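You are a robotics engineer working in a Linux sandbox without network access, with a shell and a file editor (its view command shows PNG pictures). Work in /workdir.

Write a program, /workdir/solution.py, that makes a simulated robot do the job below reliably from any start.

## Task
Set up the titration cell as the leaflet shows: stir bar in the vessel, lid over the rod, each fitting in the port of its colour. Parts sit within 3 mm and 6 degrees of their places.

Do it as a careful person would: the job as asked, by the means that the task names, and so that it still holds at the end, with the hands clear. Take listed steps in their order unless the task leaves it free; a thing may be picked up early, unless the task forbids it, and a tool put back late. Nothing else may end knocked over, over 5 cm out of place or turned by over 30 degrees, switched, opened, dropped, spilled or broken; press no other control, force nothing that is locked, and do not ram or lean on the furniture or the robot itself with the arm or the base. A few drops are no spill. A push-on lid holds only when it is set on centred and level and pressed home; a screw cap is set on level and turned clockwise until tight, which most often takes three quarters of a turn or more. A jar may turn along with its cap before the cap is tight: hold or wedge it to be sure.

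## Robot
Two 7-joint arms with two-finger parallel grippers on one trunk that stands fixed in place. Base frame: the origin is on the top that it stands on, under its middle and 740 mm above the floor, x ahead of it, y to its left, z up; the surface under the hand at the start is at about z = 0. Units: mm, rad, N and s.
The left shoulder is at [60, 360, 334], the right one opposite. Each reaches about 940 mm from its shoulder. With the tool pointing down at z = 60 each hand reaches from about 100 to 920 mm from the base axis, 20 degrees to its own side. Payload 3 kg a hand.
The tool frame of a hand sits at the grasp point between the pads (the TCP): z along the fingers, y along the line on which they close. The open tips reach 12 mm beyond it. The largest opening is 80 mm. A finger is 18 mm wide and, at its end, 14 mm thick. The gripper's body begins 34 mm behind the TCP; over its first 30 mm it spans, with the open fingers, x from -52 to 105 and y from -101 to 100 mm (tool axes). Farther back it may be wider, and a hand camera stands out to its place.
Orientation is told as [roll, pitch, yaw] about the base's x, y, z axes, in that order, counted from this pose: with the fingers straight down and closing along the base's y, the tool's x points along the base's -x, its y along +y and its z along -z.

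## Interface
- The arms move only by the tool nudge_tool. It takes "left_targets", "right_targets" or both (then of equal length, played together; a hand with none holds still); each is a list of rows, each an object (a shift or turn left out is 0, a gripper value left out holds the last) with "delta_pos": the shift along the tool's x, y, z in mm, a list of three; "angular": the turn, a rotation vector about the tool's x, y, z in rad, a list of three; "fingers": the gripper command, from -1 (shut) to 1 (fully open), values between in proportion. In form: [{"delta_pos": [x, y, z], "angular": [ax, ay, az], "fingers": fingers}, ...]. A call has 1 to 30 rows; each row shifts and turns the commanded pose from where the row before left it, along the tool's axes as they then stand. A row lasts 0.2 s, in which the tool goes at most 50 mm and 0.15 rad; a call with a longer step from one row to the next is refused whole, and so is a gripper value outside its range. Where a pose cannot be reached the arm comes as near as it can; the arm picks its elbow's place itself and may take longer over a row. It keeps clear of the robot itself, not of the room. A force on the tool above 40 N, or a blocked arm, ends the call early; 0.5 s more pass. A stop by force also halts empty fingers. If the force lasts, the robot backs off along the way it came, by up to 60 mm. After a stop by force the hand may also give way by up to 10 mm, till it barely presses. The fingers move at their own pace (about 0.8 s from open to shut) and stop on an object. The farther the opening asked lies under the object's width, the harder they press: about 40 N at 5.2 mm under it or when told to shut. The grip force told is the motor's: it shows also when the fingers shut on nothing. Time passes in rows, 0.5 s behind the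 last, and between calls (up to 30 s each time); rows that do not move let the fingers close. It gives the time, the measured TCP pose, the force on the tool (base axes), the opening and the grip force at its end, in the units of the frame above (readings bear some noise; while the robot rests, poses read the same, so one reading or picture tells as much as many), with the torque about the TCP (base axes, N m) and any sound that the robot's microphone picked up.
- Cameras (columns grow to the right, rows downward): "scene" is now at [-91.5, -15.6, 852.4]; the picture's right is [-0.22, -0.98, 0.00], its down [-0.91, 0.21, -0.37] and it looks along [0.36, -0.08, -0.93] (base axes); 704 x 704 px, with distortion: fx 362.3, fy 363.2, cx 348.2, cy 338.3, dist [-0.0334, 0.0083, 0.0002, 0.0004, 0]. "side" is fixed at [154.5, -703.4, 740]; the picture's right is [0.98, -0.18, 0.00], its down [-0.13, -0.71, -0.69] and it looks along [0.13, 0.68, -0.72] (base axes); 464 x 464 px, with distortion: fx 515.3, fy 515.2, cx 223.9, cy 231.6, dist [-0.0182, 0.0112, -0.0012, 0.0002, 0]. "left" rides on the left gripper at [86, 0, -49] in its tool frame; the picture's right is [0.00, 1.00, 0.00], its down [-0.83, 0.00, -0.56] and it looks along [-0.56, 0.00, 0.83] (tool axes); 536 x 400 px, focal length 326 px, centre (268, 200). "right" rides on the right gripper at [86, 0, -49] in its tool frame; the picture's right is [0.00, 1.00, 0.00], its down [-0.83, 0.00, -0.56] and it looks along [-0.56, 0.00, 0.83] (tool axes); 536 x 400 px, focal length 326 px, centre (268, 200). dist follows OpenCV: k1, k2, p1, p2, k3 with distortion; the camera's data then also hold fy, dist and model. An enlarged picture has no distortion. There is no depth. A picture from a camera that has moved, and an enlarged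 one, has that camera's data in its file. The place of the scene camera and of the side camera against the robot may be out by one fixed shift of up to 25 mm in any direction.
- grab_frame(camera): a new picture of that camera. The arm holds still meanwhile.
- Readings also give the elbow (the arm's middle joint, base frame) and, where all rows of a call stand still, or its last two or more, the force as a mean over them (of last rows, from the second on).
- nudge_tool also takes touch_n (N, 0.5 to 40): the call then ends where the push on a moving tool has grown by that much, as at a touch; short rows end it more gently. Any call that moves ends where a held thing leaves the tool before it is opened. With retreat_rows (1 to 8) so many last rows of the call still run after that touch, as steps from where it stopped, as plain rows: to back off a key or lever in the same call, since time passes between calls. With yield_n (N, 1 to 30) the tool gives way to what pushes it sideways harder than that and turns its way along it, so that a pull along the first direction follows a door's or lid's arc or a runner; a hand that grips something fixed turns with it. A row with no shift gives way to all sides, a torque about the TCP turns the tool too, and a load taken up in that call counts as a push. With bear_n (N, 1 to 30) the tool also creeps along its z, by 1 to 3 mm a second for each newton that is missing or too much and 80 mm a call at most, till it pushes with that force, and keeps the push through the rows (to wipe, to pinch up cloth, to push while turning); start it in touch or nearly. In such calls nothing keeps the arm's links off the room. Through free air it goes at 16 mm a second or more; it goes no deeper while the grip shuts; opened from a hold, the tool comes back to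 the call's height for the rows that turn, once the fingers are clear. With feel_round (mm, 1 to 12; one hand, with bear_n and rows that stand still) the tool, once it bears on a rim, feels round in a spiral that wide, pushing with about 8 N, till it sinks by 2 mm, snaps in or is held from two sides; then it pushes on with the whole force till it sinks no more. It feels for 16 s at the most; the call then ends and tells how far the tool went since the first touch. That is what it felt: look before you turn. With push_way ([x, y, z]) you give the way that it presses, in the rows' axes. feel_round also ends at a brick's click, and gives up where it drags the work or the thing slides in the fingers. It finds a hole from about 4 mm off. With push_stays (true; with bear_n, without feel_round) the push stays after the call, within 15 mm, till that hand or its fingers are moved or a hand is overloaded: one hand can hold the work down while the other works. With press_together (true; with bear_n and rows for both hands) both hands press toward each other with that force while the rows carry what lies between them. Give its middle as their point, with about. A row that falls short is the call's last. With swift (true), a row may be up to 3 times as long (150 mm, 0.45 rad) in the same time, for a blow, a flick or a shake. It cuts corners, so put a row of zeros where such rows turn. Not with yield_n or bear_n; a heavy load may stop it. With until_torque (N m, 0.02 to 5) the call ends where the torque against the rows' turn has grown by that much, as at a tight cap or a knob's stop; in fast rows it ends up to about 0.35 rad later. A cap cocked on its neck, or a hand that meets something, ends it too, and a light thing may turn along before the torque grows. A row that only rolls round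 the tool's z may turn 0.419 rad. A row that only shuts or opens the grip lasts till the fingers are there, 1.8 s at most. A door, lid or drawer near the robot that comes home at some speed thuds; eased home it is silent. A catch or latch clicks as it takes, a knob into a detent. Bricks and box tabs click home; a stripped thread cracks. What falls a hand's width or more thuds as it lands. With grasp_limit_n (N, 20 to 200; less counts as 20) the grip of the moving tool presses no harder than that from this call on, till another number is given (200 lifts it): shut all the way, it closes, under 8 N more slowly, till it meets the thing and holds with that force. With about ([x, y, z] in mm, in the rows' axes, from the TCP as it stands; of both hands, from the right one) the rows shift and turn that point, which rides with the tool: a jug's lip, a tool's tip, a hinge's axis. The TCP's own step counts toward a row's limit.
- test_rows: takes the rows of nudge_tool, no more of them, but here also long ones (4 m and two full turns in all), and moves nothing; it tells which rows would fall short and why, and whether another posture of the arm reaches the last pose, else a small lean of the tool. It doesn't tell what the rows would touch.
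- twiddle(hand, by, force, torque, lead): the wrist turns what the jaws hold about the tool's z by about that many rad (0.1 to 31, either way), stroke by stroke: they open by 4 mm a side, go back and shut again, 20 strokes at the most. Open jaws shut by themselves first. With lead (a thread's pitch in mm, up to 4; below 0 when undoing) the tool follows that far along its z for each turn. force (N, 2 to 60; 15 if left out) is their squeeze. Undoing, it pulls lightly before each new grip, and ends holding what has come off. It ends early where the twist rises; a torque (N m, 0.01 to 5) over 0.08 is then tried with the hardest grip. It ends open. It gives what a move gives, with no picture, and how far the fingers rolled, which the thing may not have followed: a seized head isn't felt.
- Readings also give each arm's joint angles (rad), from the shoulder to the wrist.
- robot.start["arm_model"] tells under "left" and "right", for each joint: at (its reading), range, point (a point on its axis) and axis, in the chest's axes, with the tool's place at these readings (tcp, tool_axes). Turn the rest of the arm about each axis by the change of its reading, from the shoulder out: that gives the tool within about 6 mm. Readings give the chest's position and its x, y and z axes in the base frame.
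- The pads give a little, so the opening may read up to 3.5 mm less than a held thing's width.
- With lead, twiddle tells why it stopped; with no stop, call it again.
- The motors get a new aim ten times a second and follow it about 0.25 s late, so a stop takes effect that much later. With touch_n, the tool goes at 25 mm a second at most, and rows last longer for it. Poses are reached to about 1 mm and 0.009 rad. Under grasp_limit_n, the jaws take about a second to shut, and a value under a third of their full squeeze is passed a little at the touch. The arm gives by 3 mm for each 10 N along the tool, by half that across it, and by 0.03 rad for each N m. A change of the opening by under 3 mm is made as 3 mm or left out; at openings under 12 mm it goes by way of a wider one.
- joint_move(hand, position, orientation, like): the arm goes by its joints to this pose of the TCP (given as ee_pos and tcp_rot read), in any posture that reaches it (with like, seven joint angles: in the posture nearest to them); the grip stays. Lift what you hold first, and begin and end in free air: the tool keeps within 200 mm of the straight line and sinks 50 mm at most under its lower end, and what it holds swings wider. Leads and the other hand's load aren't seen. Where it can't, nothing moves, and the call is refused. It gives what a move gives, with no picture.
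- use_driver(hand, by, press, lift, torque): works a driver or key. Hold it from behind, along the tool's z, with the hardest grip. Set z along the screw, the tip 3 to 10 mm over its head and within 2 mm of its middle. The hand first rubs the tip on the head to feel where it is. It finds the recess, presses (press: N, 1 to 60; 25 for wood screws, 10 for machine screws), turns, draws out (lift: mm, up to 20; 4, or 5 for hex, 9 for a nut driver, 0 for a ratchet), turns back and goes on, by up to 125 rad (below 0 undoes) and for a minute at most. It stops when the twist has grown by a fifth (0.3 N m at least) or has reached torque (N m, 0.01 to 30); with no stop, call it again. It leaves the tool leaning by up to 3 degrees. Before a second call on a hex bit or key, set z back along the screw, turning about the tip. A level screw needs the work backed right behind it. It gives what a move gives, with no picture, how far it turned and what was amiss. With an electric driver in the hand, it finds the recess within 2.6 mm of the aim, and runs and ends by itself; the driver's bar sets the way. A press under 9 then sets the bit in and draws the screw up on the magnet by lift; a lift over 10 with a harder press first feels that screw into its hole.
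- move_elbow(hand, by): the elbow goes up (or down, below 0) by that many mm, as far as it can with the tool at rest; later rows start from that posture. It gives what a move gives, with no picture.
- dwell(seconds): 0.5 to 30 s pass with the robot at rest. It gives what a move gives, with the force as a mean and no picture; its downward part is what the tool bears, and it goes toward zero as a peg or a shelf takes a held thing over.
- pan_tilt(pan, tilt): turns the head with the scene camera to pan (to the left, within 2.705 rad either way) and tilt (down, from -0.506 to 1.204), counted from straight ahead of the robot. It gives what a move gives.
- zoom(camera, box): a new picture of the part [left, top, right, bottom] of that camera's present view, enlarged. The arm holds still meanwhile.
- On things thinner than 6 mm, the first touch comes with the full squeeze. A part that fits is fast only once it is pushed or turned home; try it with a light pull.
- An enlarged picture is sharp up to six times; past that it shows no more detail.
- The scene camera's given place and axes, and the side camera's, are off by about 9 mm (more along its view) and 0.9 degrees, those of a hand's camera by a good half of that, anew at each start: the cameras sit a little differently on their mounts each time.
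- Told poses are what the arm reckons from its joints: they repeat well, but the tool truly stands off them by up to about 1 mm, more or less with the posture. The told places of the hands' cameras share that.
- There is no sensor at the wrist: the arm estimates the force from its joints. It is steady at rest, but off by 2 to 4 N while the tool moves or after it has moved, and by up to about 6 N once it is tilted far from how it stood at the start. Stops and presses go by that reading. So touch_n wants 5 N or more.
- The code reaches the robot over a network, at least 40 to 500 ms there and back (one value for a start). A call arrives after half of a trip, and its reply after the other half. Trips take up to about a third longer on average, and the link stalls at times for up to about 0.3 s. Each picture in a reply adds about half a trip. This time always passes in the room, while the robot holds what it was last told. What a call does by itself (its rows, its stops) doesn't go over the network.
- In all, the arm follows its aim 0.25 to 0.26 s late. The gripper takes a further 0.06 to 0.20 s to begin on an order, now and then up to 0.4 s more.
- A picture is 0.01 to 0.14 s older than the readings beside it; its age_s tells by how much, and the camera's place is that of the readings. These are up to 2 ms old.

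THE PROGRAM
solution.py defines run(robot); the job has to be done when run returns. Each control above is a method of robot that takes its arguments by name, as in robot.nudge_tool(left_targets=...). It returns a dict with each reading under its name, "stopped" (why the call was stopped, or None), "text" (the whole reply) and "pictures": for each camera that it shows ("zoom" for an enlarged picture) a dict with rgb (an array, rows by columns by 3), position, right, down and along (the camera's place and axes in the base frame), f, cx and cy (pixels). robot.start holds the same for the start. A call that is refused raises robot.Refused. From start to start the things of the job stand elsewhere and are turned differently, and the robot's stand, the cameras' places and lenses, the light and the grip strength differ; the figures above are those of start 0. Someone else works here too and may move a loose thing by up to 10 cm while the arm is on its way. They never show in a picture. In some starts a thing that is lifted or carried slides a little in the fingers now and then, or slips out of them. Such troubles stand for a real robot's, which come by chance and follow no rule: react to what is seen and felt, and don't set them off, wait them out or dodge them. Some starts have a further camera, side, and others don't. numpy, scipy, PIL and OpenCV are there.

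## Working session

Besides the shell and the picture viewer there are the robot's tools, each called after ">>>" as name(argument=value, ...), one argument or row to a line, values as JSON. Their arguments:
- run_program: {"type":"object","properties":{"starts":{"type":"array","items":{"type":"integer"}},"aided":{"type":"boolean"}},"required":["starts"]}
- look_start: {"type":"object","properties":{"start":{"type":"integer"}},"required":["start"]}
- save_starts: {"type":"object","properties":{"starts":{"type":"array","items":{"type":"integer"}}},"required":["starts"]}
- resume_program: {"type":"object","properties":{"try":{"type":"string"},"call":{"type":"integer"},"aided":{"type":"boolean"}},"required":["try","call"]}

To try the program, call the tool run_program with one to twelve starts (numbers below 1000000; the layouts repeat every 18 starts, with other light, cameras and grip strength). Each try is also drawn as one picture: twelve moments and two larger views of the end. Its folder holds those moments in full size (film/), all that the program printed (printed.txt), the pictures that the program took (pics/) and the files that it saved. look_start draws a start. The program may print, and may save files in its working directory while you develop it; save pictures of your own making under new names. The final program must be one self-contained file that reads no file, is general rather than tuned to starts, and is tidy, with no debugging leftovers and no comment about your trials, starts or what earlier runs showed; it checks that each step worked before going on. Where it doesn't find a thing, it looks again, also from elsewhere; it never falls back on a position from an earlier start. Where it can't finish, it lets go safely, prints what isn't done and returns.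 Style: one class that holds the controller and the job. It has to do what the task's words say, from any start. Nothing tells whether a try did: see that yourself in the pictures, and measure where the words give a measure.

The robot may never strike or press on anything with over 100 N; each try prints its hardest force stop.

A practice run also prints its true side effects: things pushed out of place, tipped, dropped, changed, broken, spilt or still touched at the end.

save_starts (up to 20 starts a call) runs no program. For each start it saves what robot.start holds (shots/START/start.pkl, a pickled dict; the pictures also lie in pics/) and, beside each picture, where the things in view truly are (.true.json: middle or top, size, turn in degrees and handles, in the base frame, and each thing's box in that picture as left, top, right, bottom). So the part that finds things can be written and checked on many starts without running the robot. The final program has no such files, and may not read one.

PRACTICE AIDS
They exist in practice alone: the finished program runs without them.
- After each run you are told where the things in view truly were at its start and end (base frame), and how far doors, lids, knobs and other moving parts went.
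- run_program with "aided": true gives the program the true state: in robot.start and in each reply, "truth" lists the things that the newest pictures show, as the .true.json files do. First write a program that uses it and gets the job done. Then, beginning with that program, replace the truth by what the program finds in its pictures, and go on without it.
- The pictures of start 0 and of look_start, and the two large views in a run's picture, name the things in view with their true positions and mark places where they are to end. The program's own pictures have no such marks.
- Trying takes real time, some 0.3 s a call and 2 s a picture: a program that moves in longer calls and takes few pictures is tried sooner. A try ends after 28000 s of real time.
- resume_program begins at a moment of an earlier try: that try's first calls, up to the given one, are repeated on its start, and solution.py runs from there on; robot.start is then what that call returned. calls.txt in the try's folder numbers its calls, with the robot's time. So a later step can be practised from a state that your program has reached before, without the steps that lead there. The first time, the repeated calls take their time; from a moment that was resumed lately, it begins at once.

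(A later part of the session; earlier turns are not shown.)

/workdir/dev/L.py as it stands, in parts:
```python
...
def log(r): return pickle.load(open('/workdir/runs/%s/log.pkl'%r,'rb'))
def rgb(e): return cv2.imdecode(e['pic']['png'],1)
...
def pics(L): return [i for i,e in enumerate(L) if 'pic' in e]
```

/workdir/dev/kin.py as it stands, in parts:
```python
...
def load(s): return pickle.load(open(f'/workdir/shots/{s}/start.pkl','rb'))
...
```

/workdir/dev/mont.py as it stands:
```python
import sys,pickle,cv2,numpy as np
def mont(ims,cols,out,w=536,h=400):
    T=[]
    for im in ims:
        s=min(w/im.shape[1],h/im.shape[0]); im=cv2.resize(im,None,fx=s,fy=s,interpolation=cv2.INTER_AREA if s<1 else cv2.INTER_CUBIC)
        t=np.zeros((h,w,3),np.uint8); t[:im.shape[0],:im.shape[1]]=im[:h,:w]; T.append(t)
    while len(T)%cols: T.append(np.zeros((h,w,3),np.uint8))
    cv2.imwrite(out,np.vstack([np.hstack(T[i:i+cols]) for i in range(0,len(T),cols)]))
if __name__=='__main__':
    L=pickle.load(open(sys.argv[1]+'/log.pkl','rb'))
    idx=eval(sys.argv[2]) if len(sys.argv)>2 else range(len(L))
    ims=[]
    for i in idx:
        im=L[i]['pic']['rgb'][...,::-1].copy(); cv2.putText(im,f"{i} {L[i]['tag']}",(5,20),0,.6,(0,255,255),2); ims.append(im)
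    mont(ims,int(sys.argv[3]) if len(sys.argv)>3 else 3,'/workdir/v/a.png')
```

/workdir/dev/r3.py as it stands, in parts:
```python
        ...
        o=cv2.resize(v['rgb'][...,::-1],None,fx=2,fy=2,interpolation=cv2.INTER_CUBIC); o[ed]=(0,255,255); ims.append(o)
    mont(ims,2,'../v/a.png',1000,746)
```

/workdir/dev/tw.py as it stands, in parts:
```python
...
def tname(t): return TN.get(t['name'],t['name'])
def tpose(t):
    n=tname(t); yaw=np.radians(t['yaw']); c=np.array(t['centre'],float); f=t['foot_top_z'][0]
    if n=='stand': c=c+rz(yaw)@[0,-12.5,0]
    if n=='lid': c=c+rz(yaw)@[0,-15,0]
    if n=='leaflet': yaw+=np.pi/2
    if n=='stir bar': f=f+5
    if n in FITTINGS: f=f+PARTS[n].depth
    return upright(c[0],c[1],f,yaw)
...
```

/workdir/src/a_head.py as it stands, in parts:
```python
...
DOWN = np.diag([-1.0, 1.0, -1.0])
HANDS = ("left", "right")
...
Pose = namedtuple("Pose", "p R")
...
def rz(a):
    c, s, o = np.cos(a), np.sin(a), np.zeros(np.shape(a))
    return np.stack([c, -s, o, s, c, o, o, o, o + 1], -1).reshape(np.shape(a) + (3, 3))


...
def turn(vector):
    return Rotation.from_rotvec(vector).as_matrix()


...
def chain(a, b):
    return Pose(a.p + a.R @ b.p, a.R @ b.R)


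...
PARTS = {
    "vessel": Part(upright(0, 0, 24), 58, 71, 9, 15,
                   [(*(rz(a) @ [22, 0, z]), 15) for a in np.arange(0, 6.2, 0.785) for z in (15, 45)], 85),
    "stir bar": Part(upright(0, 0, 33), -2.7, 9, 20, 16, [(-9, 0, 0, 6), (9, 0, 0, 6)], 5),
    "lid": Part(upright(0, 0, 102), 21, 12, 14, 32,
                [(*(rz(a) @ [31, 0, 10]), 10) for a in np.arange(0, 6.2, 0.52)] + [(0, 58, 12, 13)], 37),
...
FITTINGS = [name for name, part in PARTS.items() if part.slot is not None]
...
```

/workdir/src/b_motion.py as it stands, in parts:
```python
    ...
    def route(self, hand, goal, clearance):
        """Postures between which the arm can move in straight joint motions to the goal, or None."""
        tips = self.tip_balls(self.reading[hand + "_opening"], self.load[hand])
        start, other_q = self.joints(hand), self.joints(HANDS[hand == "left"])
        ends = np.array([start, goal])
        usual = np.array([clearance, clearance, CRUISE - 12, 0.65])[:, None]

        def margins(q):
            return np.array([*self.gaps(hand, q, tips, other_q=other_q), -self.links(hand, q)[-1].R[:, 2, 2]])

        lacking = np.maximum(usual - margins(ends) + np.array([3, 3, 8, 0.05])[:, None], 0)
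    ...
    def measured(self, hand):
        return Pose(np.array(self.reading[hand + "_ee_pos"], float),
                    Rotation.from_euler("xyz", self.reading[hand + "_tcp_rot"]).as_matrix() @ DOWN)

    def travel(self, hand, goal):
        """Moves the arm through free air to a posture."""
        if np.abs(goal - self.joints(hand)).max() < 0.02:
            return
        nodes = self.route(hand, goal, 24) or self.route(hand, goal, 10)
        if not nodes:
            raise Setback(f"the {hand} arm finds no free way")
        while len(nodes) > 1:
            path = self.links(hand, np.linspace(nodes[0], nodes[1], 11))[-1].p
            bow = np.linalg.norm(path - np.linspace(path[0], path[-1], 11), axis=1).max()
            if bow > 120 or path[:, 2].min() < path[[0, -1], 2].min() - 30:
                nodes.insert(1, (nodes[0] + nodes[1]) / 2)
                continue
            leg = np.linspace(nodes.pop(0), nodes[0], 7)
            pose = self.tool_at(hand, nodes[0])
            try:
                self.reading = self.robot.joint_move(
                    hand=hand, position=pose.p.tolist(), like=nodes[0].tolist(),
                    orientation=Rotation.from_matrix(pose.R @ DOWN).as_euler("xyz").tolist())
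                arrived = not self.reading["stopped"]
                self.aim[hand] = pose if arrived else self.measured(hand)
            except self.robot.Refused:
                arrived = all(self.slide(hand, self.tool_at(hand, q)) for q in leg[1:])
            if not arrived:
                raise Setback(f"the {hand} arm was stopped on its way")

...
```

View /workdir/v/a.png

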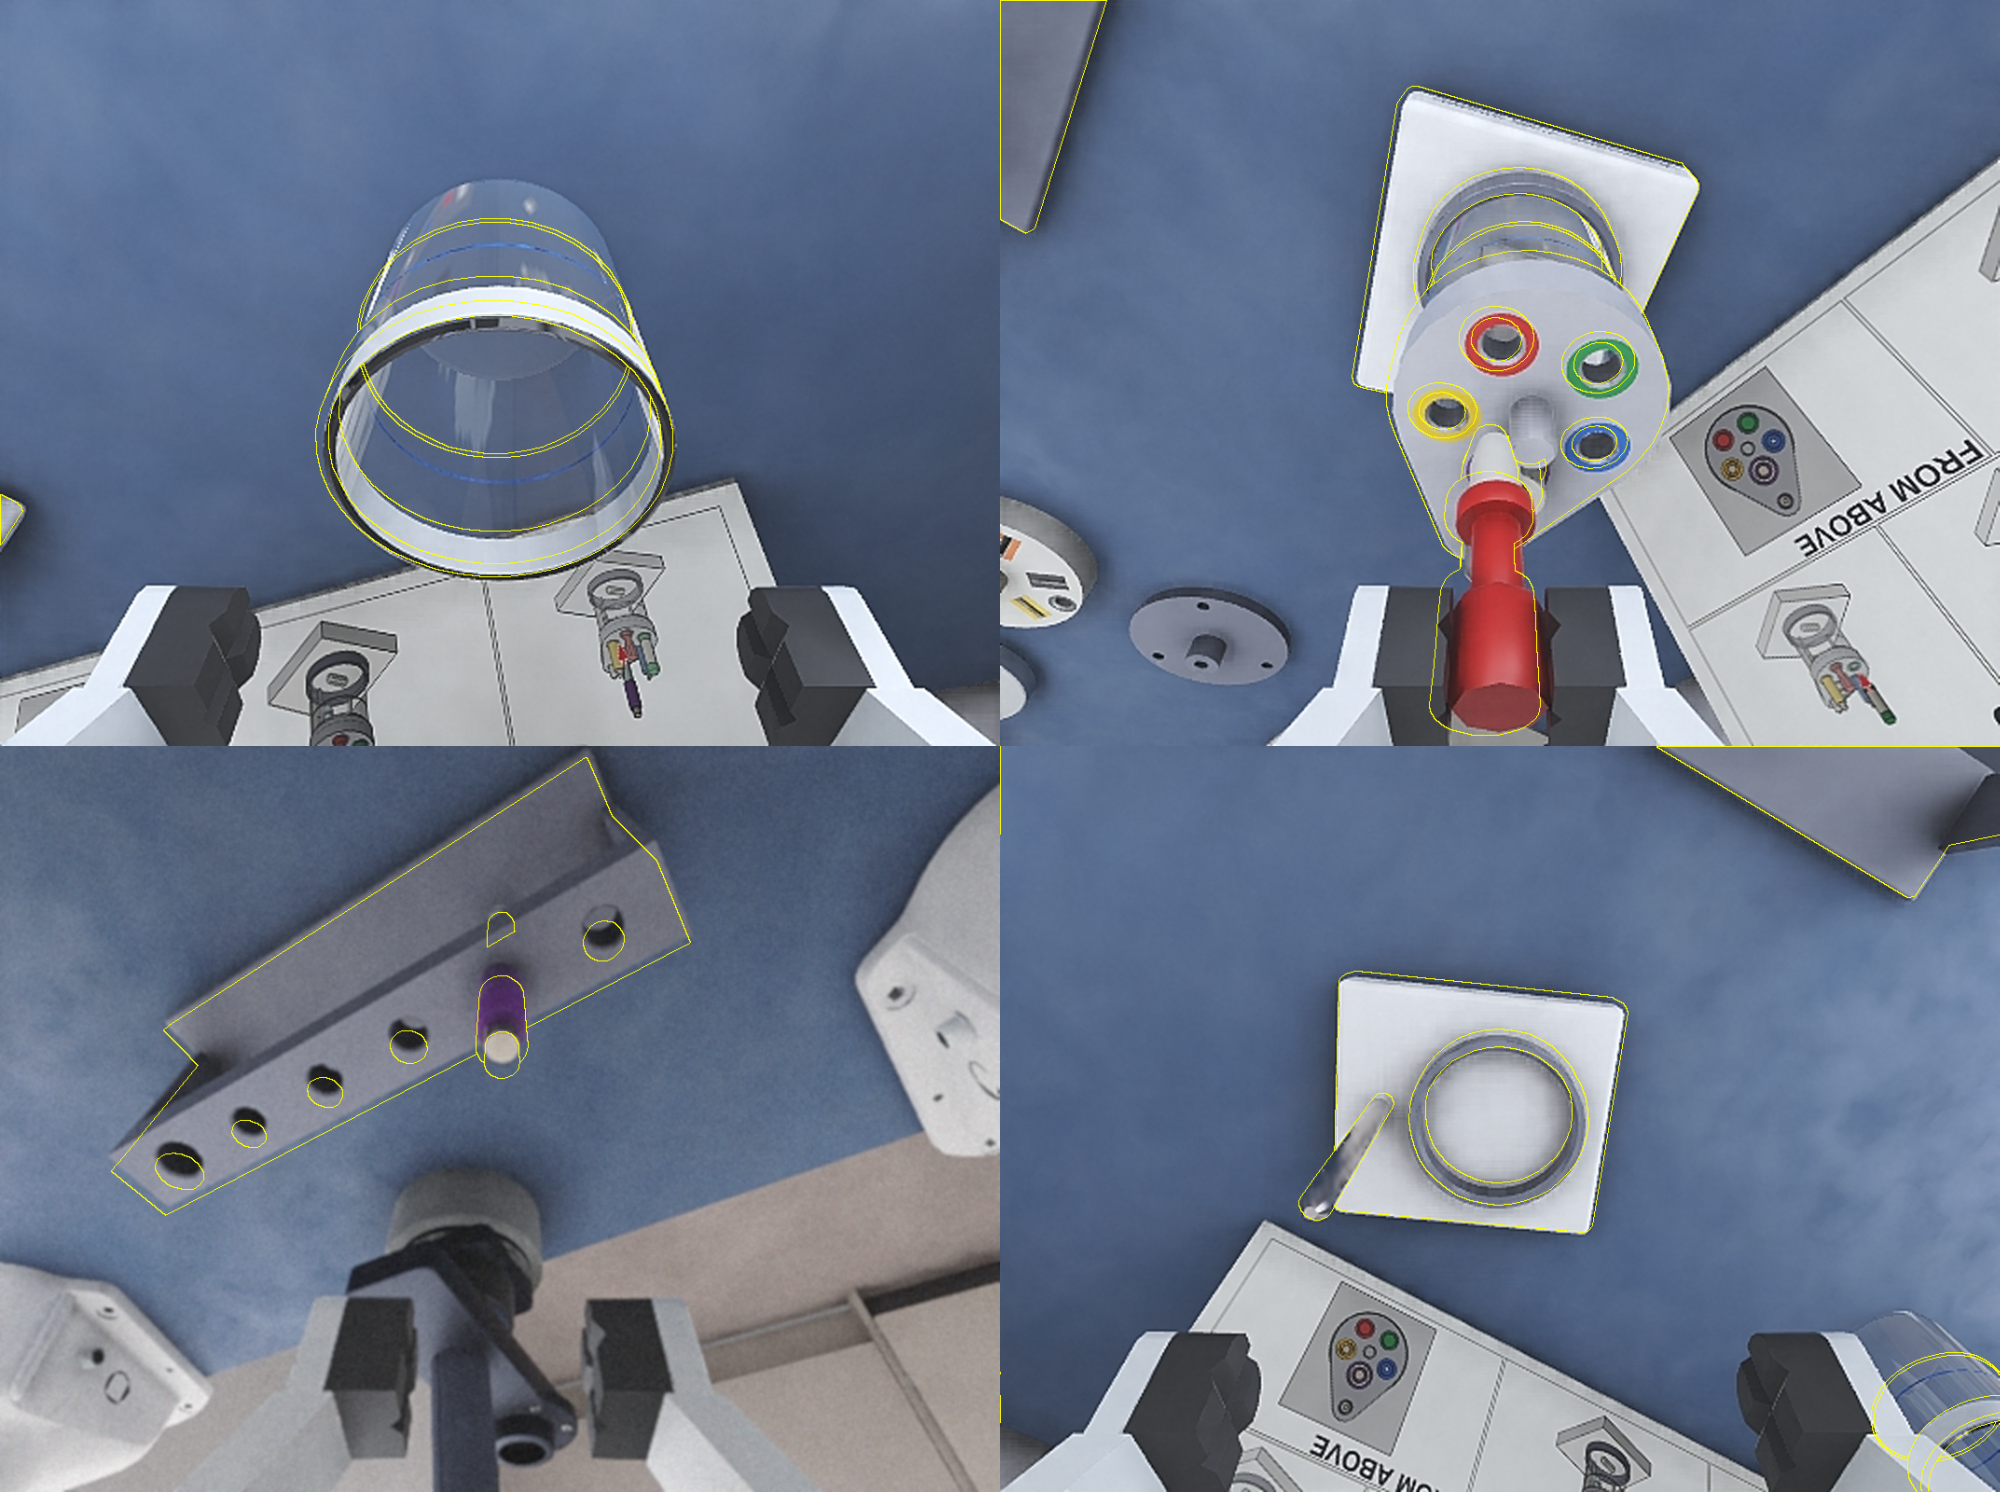

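```bash
cd /workdir && cat > dev/core.py <<'E'
from scipy.ndimage import map_coordinates
COLOURS = {"table": (80, 110, 155), "white": (190, 190, 195), "grey": (115, 115, 135), "dark": (45, 45, 50), "metal": (110, 105, 105),
           "red": (190, 45, 50), "green": (50, 140, 75), "blue": (40, 95, 195), "yellow": (200, 165, 45), "purple": (125, 55, 155), "unknown": (1, 1, 1)}
NAMES = list(COLOURS)
TONE = np.eye(3) - 0.8 / 3
TONES = np.log(np.array(list(COLOURS.values())) + 10) @ TONE
Slice = namedtuple("Slice", "colour rings bore")
View = namedtuple("View", "hand rgb eye f centre tool opening")
ROUND = rz((np.arange(40) + 0.5) * np.pi / 20)[:, :, 0]

def drum(colour, z0, z1, r0, r1=None, x=0, y=0, half=(0, 0), bore=0, step=5):
    levels = np.linspace((z0, r0), (z1, r0 if r1 is None else r1), int(abs(z1 - z0) / step) + 2)
    rings = [[x, y, z] + np.sign(ROUND) * [*half, 0] + r * ROUND for z, r in levels]
    return [Slice(NAMES.index(colour), np.array(pair), bore) for pair in zip(rings, rings[1:])]

def view_of(e):
    p=e['pic']; h=e['args']['camera']; r=e['reply']
    R = Rotation.from_matrix(np.array([p["right"], p["down"], p["along"]]).T).as_matrix()
    tool=Pose(np.array(r[h+'_ee_pos'],float),Rotation.from_euler("xyz", r[h + "_tcp_rot"]).as_matrix() @ DOWN)
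    return View(h,rgb(e).astype(np.float32),Pose(np.array(p['position'],float),R),p['f'],np.array([p['cx'],p['cy']])-.5,tool,r[h+'_opening'])

def nudged(pose,d): return chain(pose,Pose(d[:3],turn(d[3:])))
def pixels(view, eye, points):
    v = (points - eye.p) @ eye.R
    return v[..., :2] / np.maximum(v[..., 2:], 5) * view.f + view.centre

def fingers(view):
    return [s for side in (-1,1) for s in drum('unknown',-14,13,0,y=side*(view.opening/2+8),half=(10,8))+drum('unknown',-50,-14,12,0,y=side*(view.opening/2+14),half=(10,12))]

def render(view, eye, things):
    drawn = []
    for owner, (slices, pose) in enumerate(things):
        rings = pose.p + np.array([s.rings for s in slices]) @ pose.R.T
        drawn += zip(rings[..., 2].mean(2).max(1), itertools.repeat(owner), slices, np.float32(32 * pixels(view, eye, rings) + 8))
    drawn.sort(key=lambda d: d[0])
    image = np.zeros(2 * np.array(view.rgb.shape[:2]), np.uint16)
    for i, (_, _, s, rings) in enumerate(drawn, 1):
        shapes = [cv2.convexHull(rings.reshape(-1, 2))]
        if s.bore:
            middle = rings.mean(1, keepdims=True)
            area, through = cv2.intersectConvexConvex(*map(cv2.convexHull, middle + np.float32(s.bore) * (rings - middle)))
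            shapes += [through] if area > 0 else []
        cv2.fillPoly(image, [np.int32(np.round(shape)) for shape in shapes], i, shift=4)
    height, owner, colour = np.array([(0, -1, 0)] + [(d[0], d[1], d[2].colour) for d in drawn]).T
    return image, height, owner, colour.astype(int)

def outline(view, eye, things, own):
    image, height, owner, colour = render(view, eye, things)
    mine = (owner >= 0) & (owner < own) & (colour != NAMES.index('unknown'))
    paint = np.uint8(np.where(mine, colour, 0))[image]
    found = [np.zeros((0, 6))]
    for c in np.unique(colour[mine]):
        for contour in cv2.findContours(np.uint8(paint == c), cv2.RETR_LIST, cv2.CHAIN_APPROX_NONE)[0]:
            line = contour[:, 0].astype(float)
            at, along = (gaussian_filter1d(line, 2, 0, order, mode="wrap")[::5] for order in (0, 1))
            found.append(np.c_[at, along[:, ::-1] * [-1, 1] / (np.linalg.norm(along, axis=1, keepdims=True) + 1e-9), line[::5]])
    found = np.concatenate(found)
    found = found[((found[:, :2] > 8) & (found[:, :2] < np.array(image.shape[::-1]) - 9)).all(1)]
    at, normal = found[:, :2], found[:, 2:4]
    inner, outer = (image[tuple(np.int32(np.round(p)).T[::-1])] for p in (found[:, 4:], at + 2.5 * normal))
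    keep = (inner > outer) & (colour[inner] != colour[outer]) & (colour[outer] != NAMES.index('unknown'))
    return at[keep] / 2 - 0.25, normal[keep], height[inner[keep]], colour[inner[keep]], colour[outer[keep]]

def edges(view, at, normal, inner, outer, reach):
    steps = np.arange(-reach - 3, reach + 3.1, 0.5)
    grid = np.float32(at[:, None] + steps[:, None] * normal[:, None])
    profile = cv2.remap(view.rgb, grid, None, cv2.INTER_LINEAR, borderMode=cv2.BORDER_REPLICATE) + 10
    contrast = TONES[outer] - TONES[inner]
    contrast /= (contrast ** 2).sum(1, keepdims=True)
    tone = (profile / profile.mean(1, keepdims=True) @ TONE * contrast[:, None]).sum(-1)
    slope = 7 * gaussian_filter1d(tone, 2, 1, 1)
    i = np.argmax((slope * np.exp(-0.5 * (steps / reach) ** 2))[:, 5:-5], 1) + 5
    r = np.arange(len(i))
    i += np.sign(slope[r, i + 1] - slope[r, i - 1]).astype(int) * (np.maximum(slope[r, i + 1], slope[r, i - 1]) > slope[r, i])
    a, b, c = (slope[r, i + k] for k in (-1, 0, 1))
    return steps[i] + np.clip(0.25 * (a - c) / np.minimum(a - 2 * b + c, -1e-6), -1, 1), b

def jac(view,eye,at,normal,height):
    rays = np.c_[(at - view.centre) / view.f, np.ones(len(at))]
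    depth = (height - eye.p[2]) / (rays @ eye.R[2])
    points = eye.p + depth[:, None] * rays @ eye.R.T
    pull = np.c_[normal, -(normal * rays[:, :2]).sum(1)] @ eye.R.T * (view.f / depth[:, None])
    return lambda frame: np.c_[pull @ frame.R, np.cross(points - frame.p, pull) @ frame.R]
E
cat > dev/mod.py <<'E'
G0=dict(st_z0=4,st_z1=23,st_r=5,st_w=60,st_l=67.5,st_y=12.5,rg_z0=24,rg_z1=37.5,rg_o=42.05,rg_i=36.5,
 v_l=54,v_b0=73,v_b1=83,v_r=36,v_i=34.3,v_t=85,v_rr=36, b_r=4.8,b_h=10,b_z=3,
 l_z0=0,l_z=19,l_r=41,l_e=14,l_o=10.05,l_p=13.1,l_h=6.3,l_k=5.5,l_kz=37,
 h_w=40,h_l=125,h_z=6,h_tw=15,h_tl=125,h_tz=88,h_h=6.7,h_s=9.8,
 p_z0=-19,p_r0=3.5,p_z1=-9,p_r=5.5, s_r=11,s_z=12,s_h=6.7,s_p=9,s_z0=-12,
 r_c=8,r_cz=4,r_n=4.5,r_nz=20,r_r=7.5,r_z=38, y_s=1.5,y_r=7.3,y_z=39,y_c=4,y_t=50, t_s=2,t_r=7.3,t_z=37,t_c=2.5,t_t=46,
 g_c=8,g_cz=6,g_r=7.3,g_z=44,g_o=8,g_t=56, e_s=6,e_z0=-85,e_r=7.8,e_z=38,e_c=5,e_t=48)
import json,types
if os.path.exists('/workdir/dev/dims.json'): G0.update(json.load(open('/workdir/dev/dims.json')))
def models(g=None):
    g=types.SimpleNamespace(**(g or G0))
    ports=dict(purple=90,blue=162,green=234,red=306,yellow=18)
    lid=drum('white',g.l_z0,g.l_z,g.l_r,step=30)
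    lid=[s._replace(rings=np.concatenate([s.rings,drum('white',g.l_z0,g.l_z,g.l_e,y=57,step=30)[0].rings],1)) for s in lid]
    for c,a in ports.items():
        x,y=25*np.cos(np.radians(a)),25*np.sin(np.radians(a)); b=3.05*(c=='purple')
        lid+=drum(c,g.l_z,g.l_z+.1,g.l_p if b else g.l_o,x=x,y=y)+drum('unknown',g.l_z+.1,g.l_z+.2,6.7+b,x=x,y=y)
    lid+=drum('dark',g.l_z,g.l_z+.1,g.l_h,y=57)+drum('white',g.l_z,g.l_kz,g.l_k)
    plug=drum('white',g.p_z0,g.p_z1,g.p_r0,g.p_r)+drum('white',g.p_z1,-3,g.p_r)
    return {
     'stand':drum('white',g.st_z0,g.st_z1,g.st_r,y=g.st_y,half=(g.st_w-g.st_r,g.st_l-g.st_r),step=30)+drum('grey',g.rg_z0,g.rg_z1,g.rg_o,bore=g.rg_i/g.rg_o,step=20)+drum('unknown',24,139,5,y=57),
     'vessel':drum('blue',g.v_l,g.v_l+1,36,bore=.99)+drum('white',g.v_b0,g.v_b1,g.v_r,bore=g.v_i/g.v_r,step=20)+drum('dark',g.v_b1,g.v_t,g.v_rr,bore=g.v_i/g.v_rr),
     'stir bar':drum('white',-g.b_z,g.b_z,g.b_r,half=(g.b_h,0),step=20),
     'lid':lid,
     'holder':drum('grey',0,g.h_z,0,half=(g.h_l,g.h_w),step=20)+drum('grey',g.h_tz,98,0,half=(g.h_tl,g.h_tw),step=20)+[s for x in (-1,1) for s in drum('grey',6,88,0,x=x*(g.h_tl-5),half=(5,g.h_tw),step=100)]+[s for n in FITTINGS for s in drum('dark',98,98.1,g.h_s if n=='sleeve' else g.h_h,x=PARTS[n].slot)],
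     'sleeve':drum('white',g.s_z0,-3,g.s_p)+drum('white',0,g.s_z,g.s_r)+drum('dark',g.s_z,g.s_z+.1,g.s_h),
     'stopper':plug+drum('red',0,g.r_cz,g.r_c)+drum('red',g.r_cz,g.r_nz,g.r_n)+drum('red',g.r_nz,g.r_z,g.r_r),
     'temperature probe':plug+drum('metal',-79,-19,g.y_s)+drum('yellow',0,g.y_z,g.y_r)+drum('metal',g.y_z,g.y_t,g.y_c),
     'dosing tip':plug+drum('white',-79,-19,g.t_s)+drum('blue',0,g.t_z,g.t_r)+drum('white',g.t_z,g.t_t,g.t_c),
     'drying tube':plug+drum('green',0,g.g_cz,g.g_c)+drum('white',g.g_cz,g.g_z,g.g_r)+drum('green',g.g_z,g.g_t,g.g_o),
     'electrode':drum('white',g.e_z0,-3,g.e_s)+drum('purple',0,g.e_z,g.e_r)+drum('metal',g.e_z,g.e_t,g.e_c),
    }
RUNS=['017_start%d'%r for r in (21,22,23,26,27,28,31,32,34,35)]
def truth(e): return {tname(t):t for t in e['reply']['truth']}
def things_of(e,v,M,first=None):
    T=truth(e); names=[n for n in T if n in M and (T[n]['tilt']<2 or n=='stir bar')]
    if first: names=[first]+[n for n in names if n!=first]
    return [(M[n],tpose(T[n])) for n in names]+[(fingers(v),v.tool)]
E
cat > dev/m1.py <<'E'
# mounts from the truth
from L import *
exec(open('core.py').read()); exec(open('mod.py').read())
M=models(); out={}
for r in RUNS:
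    L=log(r); print(r,L[pics(L)[0]]['reply']['truth'][0] if r==RUNS[0] else '')
    for h in HANDS:
        E=[L[i] for i in pics(L) if L[i]['args']['camera']==h][1:]; E=E[::max(1,len(E)//16)]; V=[view_of(e) for e in E]; m=np.zeros(6)
        for reach in (14,9,5,3,2):
            A,b=[],[]
            for e,v in zip(E,V):
                eye=nudged(v.eye,m); T=things_of(e,v,M); at,n,z,ci,co=outline(v,eye,T,len(T)-1)
                if not len(at): continue
                s,st=edges(v,at,n,ci,co,reach); ok=st>.2
                A.append(-jac(v,eye,at,n,z)(eye)[ok]); b.append(s[ok])
            A,b=np.concatenate(A),np.concatenate(b); d=np.zeros(6)
            for k in range(8):
                w=1/(1+((b-A@d)/(reach/4))**2); d=np.linalg.solve(A.T@(A*w[:,None]),A.T@(w*b))
            m=m+d
        out[r,h]=m; print('  ',h,len(V),m*[1,1,1,1e3,1e3,1e3],'med',np.median(np.abs(b-A@d)).round(2),len(b))
pickle.dump(out,open('mounts.pkl','wb'))
E
cd dev && time python3 m1.py
```

```text
017_start21 {'name': 'cell stand', 'centre': [400.0, -61.0, 70.0], 'size': [120.0, 135.0, 139.0], 'yaw': -156.0, 'tilt': 0, 'foot_top_z': [0.0, 139.0]}Traceback (most recent call last):
  File "/workdir/dev/m1.py", line 8, in <module>
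    E=[L[i] for i in pics(L) if L[i]['args']['camera']==h][1:]; E=E[::max(1,len(E)//16)]; V=[view_of(e) for e in E]; m=np.zeros(6)
                                                                                             ~~~~~~~^^^
  File "<string>", line 19, in view_of
KeyError: 'left_ee_pos'

real	0m0.382s
user	0m0.477s
sys	0m0.075s
```

```bash
cd /workdir/dev && sed -i "s/h=e\['args'\]\['camera'\]; r=e\['reply'\]/h=e['args']['camera']; r=e['state']['reading']/" core.py && time python3 m1.py
```

```text
017_start21 {'name': 'cell stand', 'centre': [400.0, -61.0, 70.0], 'size': [120.0, 135.0, 139.0], 'yaw': -156.0, 'tilt': 0, 'foot_top_z': [0.0, 139.0]}Traceback (most recent call last):
  File "/workdir/dev/m1.py", line 12, in <module>
    eye=nudged(v.eye,m); T=things_of(e,v,M); at,n,z,ci,co=outline(v,eye,T,len(T)-1)
                                                          ~~~~~~~^^^^^^^^^^^^^^^^^^
  File "<string>", line 48, in outline
  File "<string>", line 33, in render
ValueError: setting an array element with a sequence. The requested array has an inhomogeneous shape after 2 dimensions. The detected shape was (16, 2) + inhomogeneous part.

real	0m0.471s
user	0m0.612s
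sys	0m0.056s
```

```bash
cd /workdir/dev && python3 - <<'E'
s=open('mod.py').read()
a=s.index("    lid=drum('white',g.l_z0"); b=s.index("    for c,a in ports")
s=s[:a]+"    ear=ROUND[:,1:2]>(g.l_r-g.l_e)/57\n    lid=drum('white',g.l_z0,g.l_z,g.l_r,step=30); lid=[lid[0]._replace(rings=lid[0].rings+ear*([0,57,0]+(g.l_e-g.l_r)*ROUND))]\n"+s[b:]
open('mod.py','w').write(s)
E
time python3 m1.py
```

```text
017_start21 {'name': 'cell stand', 'centre': [400.0, -61.0, 70.0], 'size': [120.0, 135.0, 139.0], 'yaw': -156.0, 'tilt': 0, 'foot_top_z': [0.0, 139.0]}
   left 21 [ 0.08  2.56  0.55 -8.44 -1.47 -3.07] med 0.64 14003
   right 31 [ 1.61 -1.48 -0.6  -0.56 -0.8  -1.29] med 1.18 17912
017_start22 
   left 29 [-3.31 -0.19 11.75  1.42 -0.43  0.24] med 0.78 19033
   right 22 [  0.24  -0.41 -12.63   5.25   9.45  -0.51] med 1.35 16545
017_start23 
   left 17 [  0.82   1.96   2.05 -12.14   5.06   7.09] med 1.19 9237
   right 25 [ -1.26   5.5   -3.44  -1.94  -5.98 -10.1 ] med 1.39 13886
017_start26 
   left 24 [ -1.3   -2.72  -1.79  -4.24  -1.34 -16.2 ] med 0.65 15950
   right 31 [  5.08  -0.36 -10.35  -5.56  -1.79  -8.98] med 0.97 19796
017_start27 
   left 18 [-0.41 -0.29  1.07 10.18 -5.58  2.86] med 0.9 10964
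   right 19 [-4.11  6.56  6.2  14.87  9.71 -9.86] med 0.91 10964
017_start28 
   left 18 [  7.67  -0.41 -10.34   3.97  -7.57  -6.37] med 0.62 9834
   right 23 [ 2.46  5.78  4.27  1.34 -3.04  5.07] med 1.25 14104
017_start31 
   left 17 [ 3.08 -7.19 -2.91  1.7  -1.02  4.98] med 0.65 11272
   right 23 [-0.04 -3.46 -4.56  1.73 -0.35 -8.58] med 1.35 14201
017_start32 
   left 12 [ 2.68  2.95 -8.12  5.43  4.97 -3.76] med 0.55 4177
   right 20 [ 1.8   2.28  2.09  5.3  -0.96  1.06] med 1.04 11062
017_start34 
   left 31 [-4.19  2.04 -0.48  0.46  4.23  1.63] med 0.68 18788
   right 24 [-1.26  7.09  4.45  3.08  1.77 -1.12] med 1.09 12571
017_start35 
   left 25 [ 0.87 -3.94 -1.44  0.13 13.26  0.58] med 0.59 19140
   right 20 [-3.33  0.17 -3.34  9.85  0.65 -3.78] med 1.83 11053
real	0m41.689s
user	0m42.570s
sys	0m4.087s
```

```bash
cd /workdir/dev && cat > tune.py <<'E'
from L import *
exec(open('core.py').read()); exec(open('mod.py').read())
cv2.setNumThreads(1)
M=models(); MT=pickle.load(open('mounts.pkl','rb')); LL={r:log(r) for r in RUNS}
PRE={'stand':('st_','rg_'),'vessel':('v_',),'stir bar':('b_',),'lid':('l_',),'holder':('h_',),'sleeve':('s_',),'stopper':('r_','p_'),'temperature probe':('y_',),'dosing tip':('t_',),'drying tube':('g_',),'electrode':('e_',)}
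res={}
for name in sys.argv[1].split(','):
    S=[]
    for r,L in LL.items():
        C=[]
        for i in pics(L):
            e=L[i]; T=truth(e)
            if name not in T or (T[name]['tilt']>1 and name!='stir bar'): continue
            p=e['pic']; d=tpose(T[name]).p-p['position']; c=d@p['along']/np.linalg.norm(d)
            if np.linalg.norm(d)<(330 if name in('stand','holder') else 230) and c>.85: C.append(i)
        S+=[(r,i) for i in C]
    rs=np.random.default_rng(0); S=[S[k] for k in rs.permutation(len(S))[:36]]
    D=[]
    for r,i in S:
        e=LL[r][i]; v=view_of(e); D.append([e,v,nudged(v.eye,MT[r,v.hand]),np.zeros(6)])
    sig=np.array([.5,.5,.4,.004,.004,.006])
    def cost(g,update=False,reach=3):
        M=models(g); tot=0; allr=[]
        for d in D:
            e,v,eye,x=d; T=things_of(e,v,M,name); pose=nudged(T[0][1],x); T[0]=(T[0][0],pose)
            if name!='stand' and name!='holder': T=[t for t in T if np.linalg.norm(t[1].p-pose.p)<170]
            at,n,z,ci,co=outline(v,eye,T,1)
            if len(at)<20: continue
            s,st=edges(v,at,n,ci,co,reach); A=jac(v,eye,at,n,z)(pose); dx=np.zeros(6); k=30/len(at); good=st>.15
            for _ in range(4):
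                w=k*good/(1+((s-A@dx)/1)**2); dx=np.linalg.solve(A.T@(A*w[:,None])+np.diag(sig**-2.),A.T@(w*s)-x/sig**2)
            r=np.where(good,np.minimum(np.abs(s-A@dx),2.5),2.5); tot+=k*np.log1p(r**2).sum()+(((x+dx)/sig)**2).sum(); allr+=list(r)
            if update: d[3]=x+dx
        return tot/len(D) if not update else (round(tot/len(D),2),round(np.median(allr),2),np.mean([d[3] for d in D],0)[:3],np.std([d[3] for d in D],0)[:3])
    g=dict(G0); keys=[k for k in g if k.startswith(PRE[name])]
    for st in (1.0,.5,.3):
        cost(g,True,6); print(name,cost(g,True))
        for k in keys:
            c=cost(g)
            for sg in (1,-1):
                n=0
                while n<8:
                    g2=dict(g); g2[k]=round(g[k]+sg*st,2); c2=cost(g2) if g2[k]>0 or 'z' in k else 1e9
                    if c2<c-.005: g,c=g2,c2; n+=1
                    else: break
                if n: break
    print(name,cost(g,True),{k:(G0[k],g[k]) for k in keys},flush=True); res.update({k:g[k] for k in keys})
json.dump(res,open('dims_%s.json'%sys.argv[2],'w'))
E
export OMP_NUM_THREADS=1 OPENBLAS_NUM_THREADS=1; (timeout 570 python3 tune.py 'vessel,stir bar,lid,holder,stand' a > ta.txt 2>&1 &) ; timeout 570 python3 tune.py 'sleeve,stopper,temperature probe,dosing tip,drying tube,electrode' b > tb.txt 2>&1; cat ta.txt tb.txt
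```

```text
vessel (np.float64(41.9), np.float64(2.5), array([ 0.01, -0.02,  0.05]), array([0.36, 0.26, 0.15]))
vessel (np.float64(35.7), np.float64(1.41), array([0.06, 0.03, 0.09]), array([0.52, 0.45, 0.31]))
vessel (np.float64(33.71), np.float64(1.13), array([0.07, 0.03, 0.08]), array([0.54, 0.42, 0.29]))
vessel (np.float64(32.93), np.float64(0.99), array([0.08, 0.03, 0.14]), array([0.56, 0.39, 0.26])) {'v_l': (54, 50.7), 'v_b0': (73, 72.3), 'v_b1': (83, 84.5), 'v_r': (36, 36.3), 'v_i': (34.3, 33.5), 'v_t': (85, 85), 'v_rr': (36, 36)}
stir bar (np.float64(14.72), np.float64(0.77), array([-0.01, -0.03,  0.04]), array([0.45, 0.47, 0.2 ]))
stir bar (np.float64(14.68), np.float64(0.76), array([-0.01, -0.03,  0.04]), array([0.46, 0.47, 0.2 ]))
stir bar (np.float64(13.65), np.float64(0.55), array([-0.03,  0.  ,  0.  ]), array([0.45, 0.47, 0.22]))
stir bar (np.float64(13.62), np.float64(0.55), array([-0.03, -0.  ,  0.01]), array([0.45, 0.47, 0.22])) {'b_r': (4.8, 5.3), 'b_h': (10, 9.5), 'b_z': (3, 3)}
lid (np.float64(17.26), np.float64(0.34), array([-0.25,  0.03, -0.05]), array([0.72, 0.69, 0.29]))
lid (np.float64(15.53), np.float64(0.3), array([-0.27,  0.  , -0.05]), array([0.73, 0.71, 0.3 ]))
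lid (np.float64(15.47), np.float64(0.3), array([-0.27, -0.  , -0.06]), array([0.73, 0.71, 0.3 ]))
lid (np.float64(15.43), np.float64(0.3), array([-0.27, -0.  , -0.06]), array([0.73, 0.71, 0.3 ])) {'l_z0': (0, 1.7), 'l_z': (19, 19), 'l_r': (41, 41), 'l_e': (14, 14), 'l_o': (10.05, 10.05), 'l_p': (13.1, 13.1), 'l_h': (6.3, 0.3), 'l_k': (5.5, 6.0), 'l_kz': (37, 37)}
holder (np.float64(27.07), np.float64(0.78), array([ 0.11, -0.06,  0.06]), array([0.35, 0.52, 0.19]))
holder (np.float64(15.2), np.float64(0.35), array([ 0.13, -0.05, -0.09]), array([0.43, 0.62, 0.16]))
holder (np.float64(15.01), np.float64(0.35), array([ 0.1 , -0.05, -0.06]), array([0.43, 0.62, 0.15]))
holder (np.float64(14.65), np.float64(0.33), array([ 0.11, -0.04, -0.1 ]), array([0.46, 0.61, 0.13])) {'h_w': (40, 39.7), 'h_l': (125, 124.5), 'h_z': (6, 7.7), 'h_tw': (15, 17.3), 'h_tl': (125, 125), 'h_tz': (88, 85.2), 'h_h': (6.7, 7.2), 'h_s': (9.8, 9.8)}
sleeve (np.float64(24.87), np.float64(0.71), array([-0.08, -0.04, -0.16]), array([0.8 , 0.59, 0.25]))
sleeve (np.float64(19.07), np.float64(0.59), array([-0.08,  0.08,  0.03]), array([0.89, 0.66, 0.25]))
sleeve (np.float64(14.86), np.float64(0.29), array([-0.12,  0.04,  0.16]), array([0.97, 0.63, 0.26]))
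sleeve (np.float64(14.24), np.float64(0.28), array([-0.12,  0.03,  0.1 ]), array([0.97, 0.63, 0.26])) {'s_r': (11, 11), 's_z': (12, 10.3), 's_h': (6.7, 6.2), 's_p': (9, 8.3), 's_z0': (-12, -11.4)}
stopper (np.float64(28.13), np.float64(0.95), array([-0.05, -0.1 , -0.38]), array([0.56, 1.02, 0.32]))
stopper (np.float64(22.53), np.float64(0.85), array([ 0.  , -0.06,  0.07]), array([0.53, 0.86, 0.3 ]))
stopper (np.float64(14.11), np.float64(0.44), array([ 0.04, -0.03,  0.06]), array([0.61, 0.93, 0.31]))
stopper (np.float64(13.5), np.float64(0.42), array([ 0.03, -0.03,  0.07]), array([0.61, 0.93, 0.31])) {'p_z0': (-19, -18.7), 'p_r0': (3.5, 4.0), 'p_z1': (-9, -9), 'p_r': (5.5, 5.5), 'r_c': (8, 7.5), 'r_cz': (4, 3.5), 'r_n': (4.5, 4.2), 'r_nz': (20, 21.6), 'r_r': (7.5, 7.0), 'r_z': (38, 36.5)}
temperature probe (np.float64(25.93), np.float64(0.74), array([ 0.03, -0.  ,  0.09]), array([0.47, 0.71, 0.15]))
temperature probe (np.float64(24.48), np.float64(0.65), array([ 0.03, -0.  ,  0.01]), array([0.48, 0.74, 0.2 ]))
temperature probe (np.float64(24.22), np.float64(0.62), array([ 0.02, -0.01, -0.02]), array([0.49, 0.74, 0.2 ]))
temperature probe (np.float64(23.29), np.float64(0.57), array([ 0.01, -0.01, -0.01]), array([0.49, 0.73, 0.2 ])) {'y_s': (1.5, 1.5), 'y_r': (7.3, 7.3), 'y_z': (39, 40.5), 'y_c': (4, 4.3), 'y_t': (50, 49.4)}
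dosing tip (np.float64(26.59), np.float64(0.79), array([ 0.19,  0.14, -0.3 ]), array([0.67, 0.46, 0.19]))
dosing tip (np.float64(20.11), np.float64(0.65), array([ 0.08,  0.15, -0.1 ]), array([0.55, 0.46, 0.18]))
dosing tip (np.float64(20.09), np.float64(0.66), array([ 0.08,  0.17, -0.08]), array([0.55, 0.47, 0.18]))
dosing tip (np.float64(18.53), np.float64(0.57), array([ 0.1 ,  0.15, -0.04]), array([0.58, 0.49, 0.18])) {'t_s': (2, 2), 't_r': (7.3, 7.0), 't_z': (37, 34.3), 't_c': (2.5, 2.5), 't_t': (46, 45.5)}
drying tube (np.float64(33.42), np.float64(1.27), array([-0.04, -0.23,  0.05]), array([0.38, 0.68, 0.21]))
drying tube (np.float64(22.33), np.float64(0.67), array([ 0.05, -0.26, -0.06]), array([0.46, 0.72, 0.28]))
drying tube (np.float64(16.07), np.float64(0.4), array([ 0.04, -0.25,  0.03]), array([0.48, 0.78, 0.29]))
drying tube (np.float64(15.48), np.float64(0.37), array([ 0.06, -0.26,  0.06]), array([0.51, 0.78, 0.29])) {'g_c': (8, 7.8), 'g_cz': (6, 8.3), 'g_r': (7.3, 7.8), 'g_z': (44, 46.2), 'g_o': (8, 8), 'g_t': (56, 54.5)}
electrode (np.float64(23.4), np.float64(0.57), array([0.14, 0.02, 0.05]), array([0.59, 0.61, 0.15]))
electrode (np.float64(22.52), np.float64(0.51), array([0.12, 0.04, 0.05]), array([0.63, 0.62, 0.19]))
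electrode (np.float64(22.5), np.float64(0.52), array([0.12, 0.04, 0.04]), array([0.63, 0.6 , 0.18]))
electrode (np.float64(22.43), np.float64(0.5), array([0.12, 0.04, 0.04]), array([0.63, 0.6 , 0.18])) {'e_s': (6, 6), 'e_z0': (-85, -80.5), 'e_r': (7.8, 7.8), 'e_z': (38, 37.0), 'e_c': (5, 5), 'e_t': (48, 48.5)}
```

```bash
cd /workdir/dev && python3 - <<'E'
import json
g={**json.load(open('dims_b.json')),**dict(v_l=50.7,v_b0=72.3,v_b1=84.5,v_r=36.3,v_i=33.5,b_r=5.3,b_h=9.5,l_z0=1.7,l_k=6,h_w=40,h_l=125,h_z=8,h_tw=17.3,h_tz=85,h_h=7.2)}
json.dump(g,open('dims.json','w'))
E
cat > ov.py <<'E'
from L import *
exec(open('core.py').read()); exec(open('mod.py').read())
M=models(); MT=pickle.load(open('mounts.pkl','rb')); name=sys.argv[1]; ims=[]; rs=np.random.default_rng(int(sys.argv[2]))
for r in RUNS[:int(sys.argv[4]) if len(sys.argv)>4 else 10]:
    L=log(r); C=[]
    for i in pics(L):
        e=L[i]; T=truth(e)
        if name in T:
            p=e['pic']; d=tpose(T[name]).p-p['position']
            if np.linalg.norm(d)<float(sys.argv[3]) and d@p['along']/np.linalg.norm(d)>.85: C.append(e)
    if not C: continue
    e=C[rs.integers(len(C))]; v=view_of(e); eye=nudged(v.eye,MT[r,v.hand]); T=things_of(e,v,M,name)
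    for reach in (5,3,3):
        at,n,z,ci,co=outline(v,eye,T,1); s,st=edges(v,at,n,ci,co,reach); A=jac(v,eye,at,n,z)(T[0][1]); dx=np.zeros(6)
        for _ in range(4):
            w=(st>.15)/(1+(s-A@dx)**2)*.2; dx=np.linalg.solve(A.T@(A*w[:,None])+np.diag(np.array([1,1,.5,.004,.004,.01])**-2.),A.T@(w*s))
        T[0]=(T[0][0],nudged(T[0][1],dx))
    lo,hi=at.min(0)-15,at.max(0)+15; k=480/max(hi-lo); o=cv2.warpAffine(np.uint8(v.rgb[...,::-1]),np.array([[k,0,-k*lo[0]],[0,k,-k*lo[1]]]),(480,480),flags=cv2.INTER_CUBIC)
    for p,a,b in zip(at,s,st): cv2.circle(o,tuple(np.int32(np.round((p-lo)*k))),1,(0,255,0) if abs(a)<1 and b>.15 else (0,0,255),-1)
    ims.append(o)
mont(ims[:8],4,'../v/a.png',480,480)
E
python3 ov.py vessel 1 260
```

```text
Traceback (most recent call last):
  File "/workdir/dev/ov.py", line 14, in <module>
    at,n,z,ci,co=outline(v,eye,T,1); s,st=edges(v,at,n,ci,co,reach); A=jac(v,eye,at,n,z)(T[0][1]); dx=np.zeros(6)
                                          ~~~~~^^^^^^^^^^^^^^^^^^^^
  File "<string>", line 67, in edges
cv2.error: OpenCV(4.12.0) /io/opencv/modules/imgproc/src/imgwarp.cpp:1703: error: (-215:Assertion failed) !_map1.empty() in function 'remap'
```

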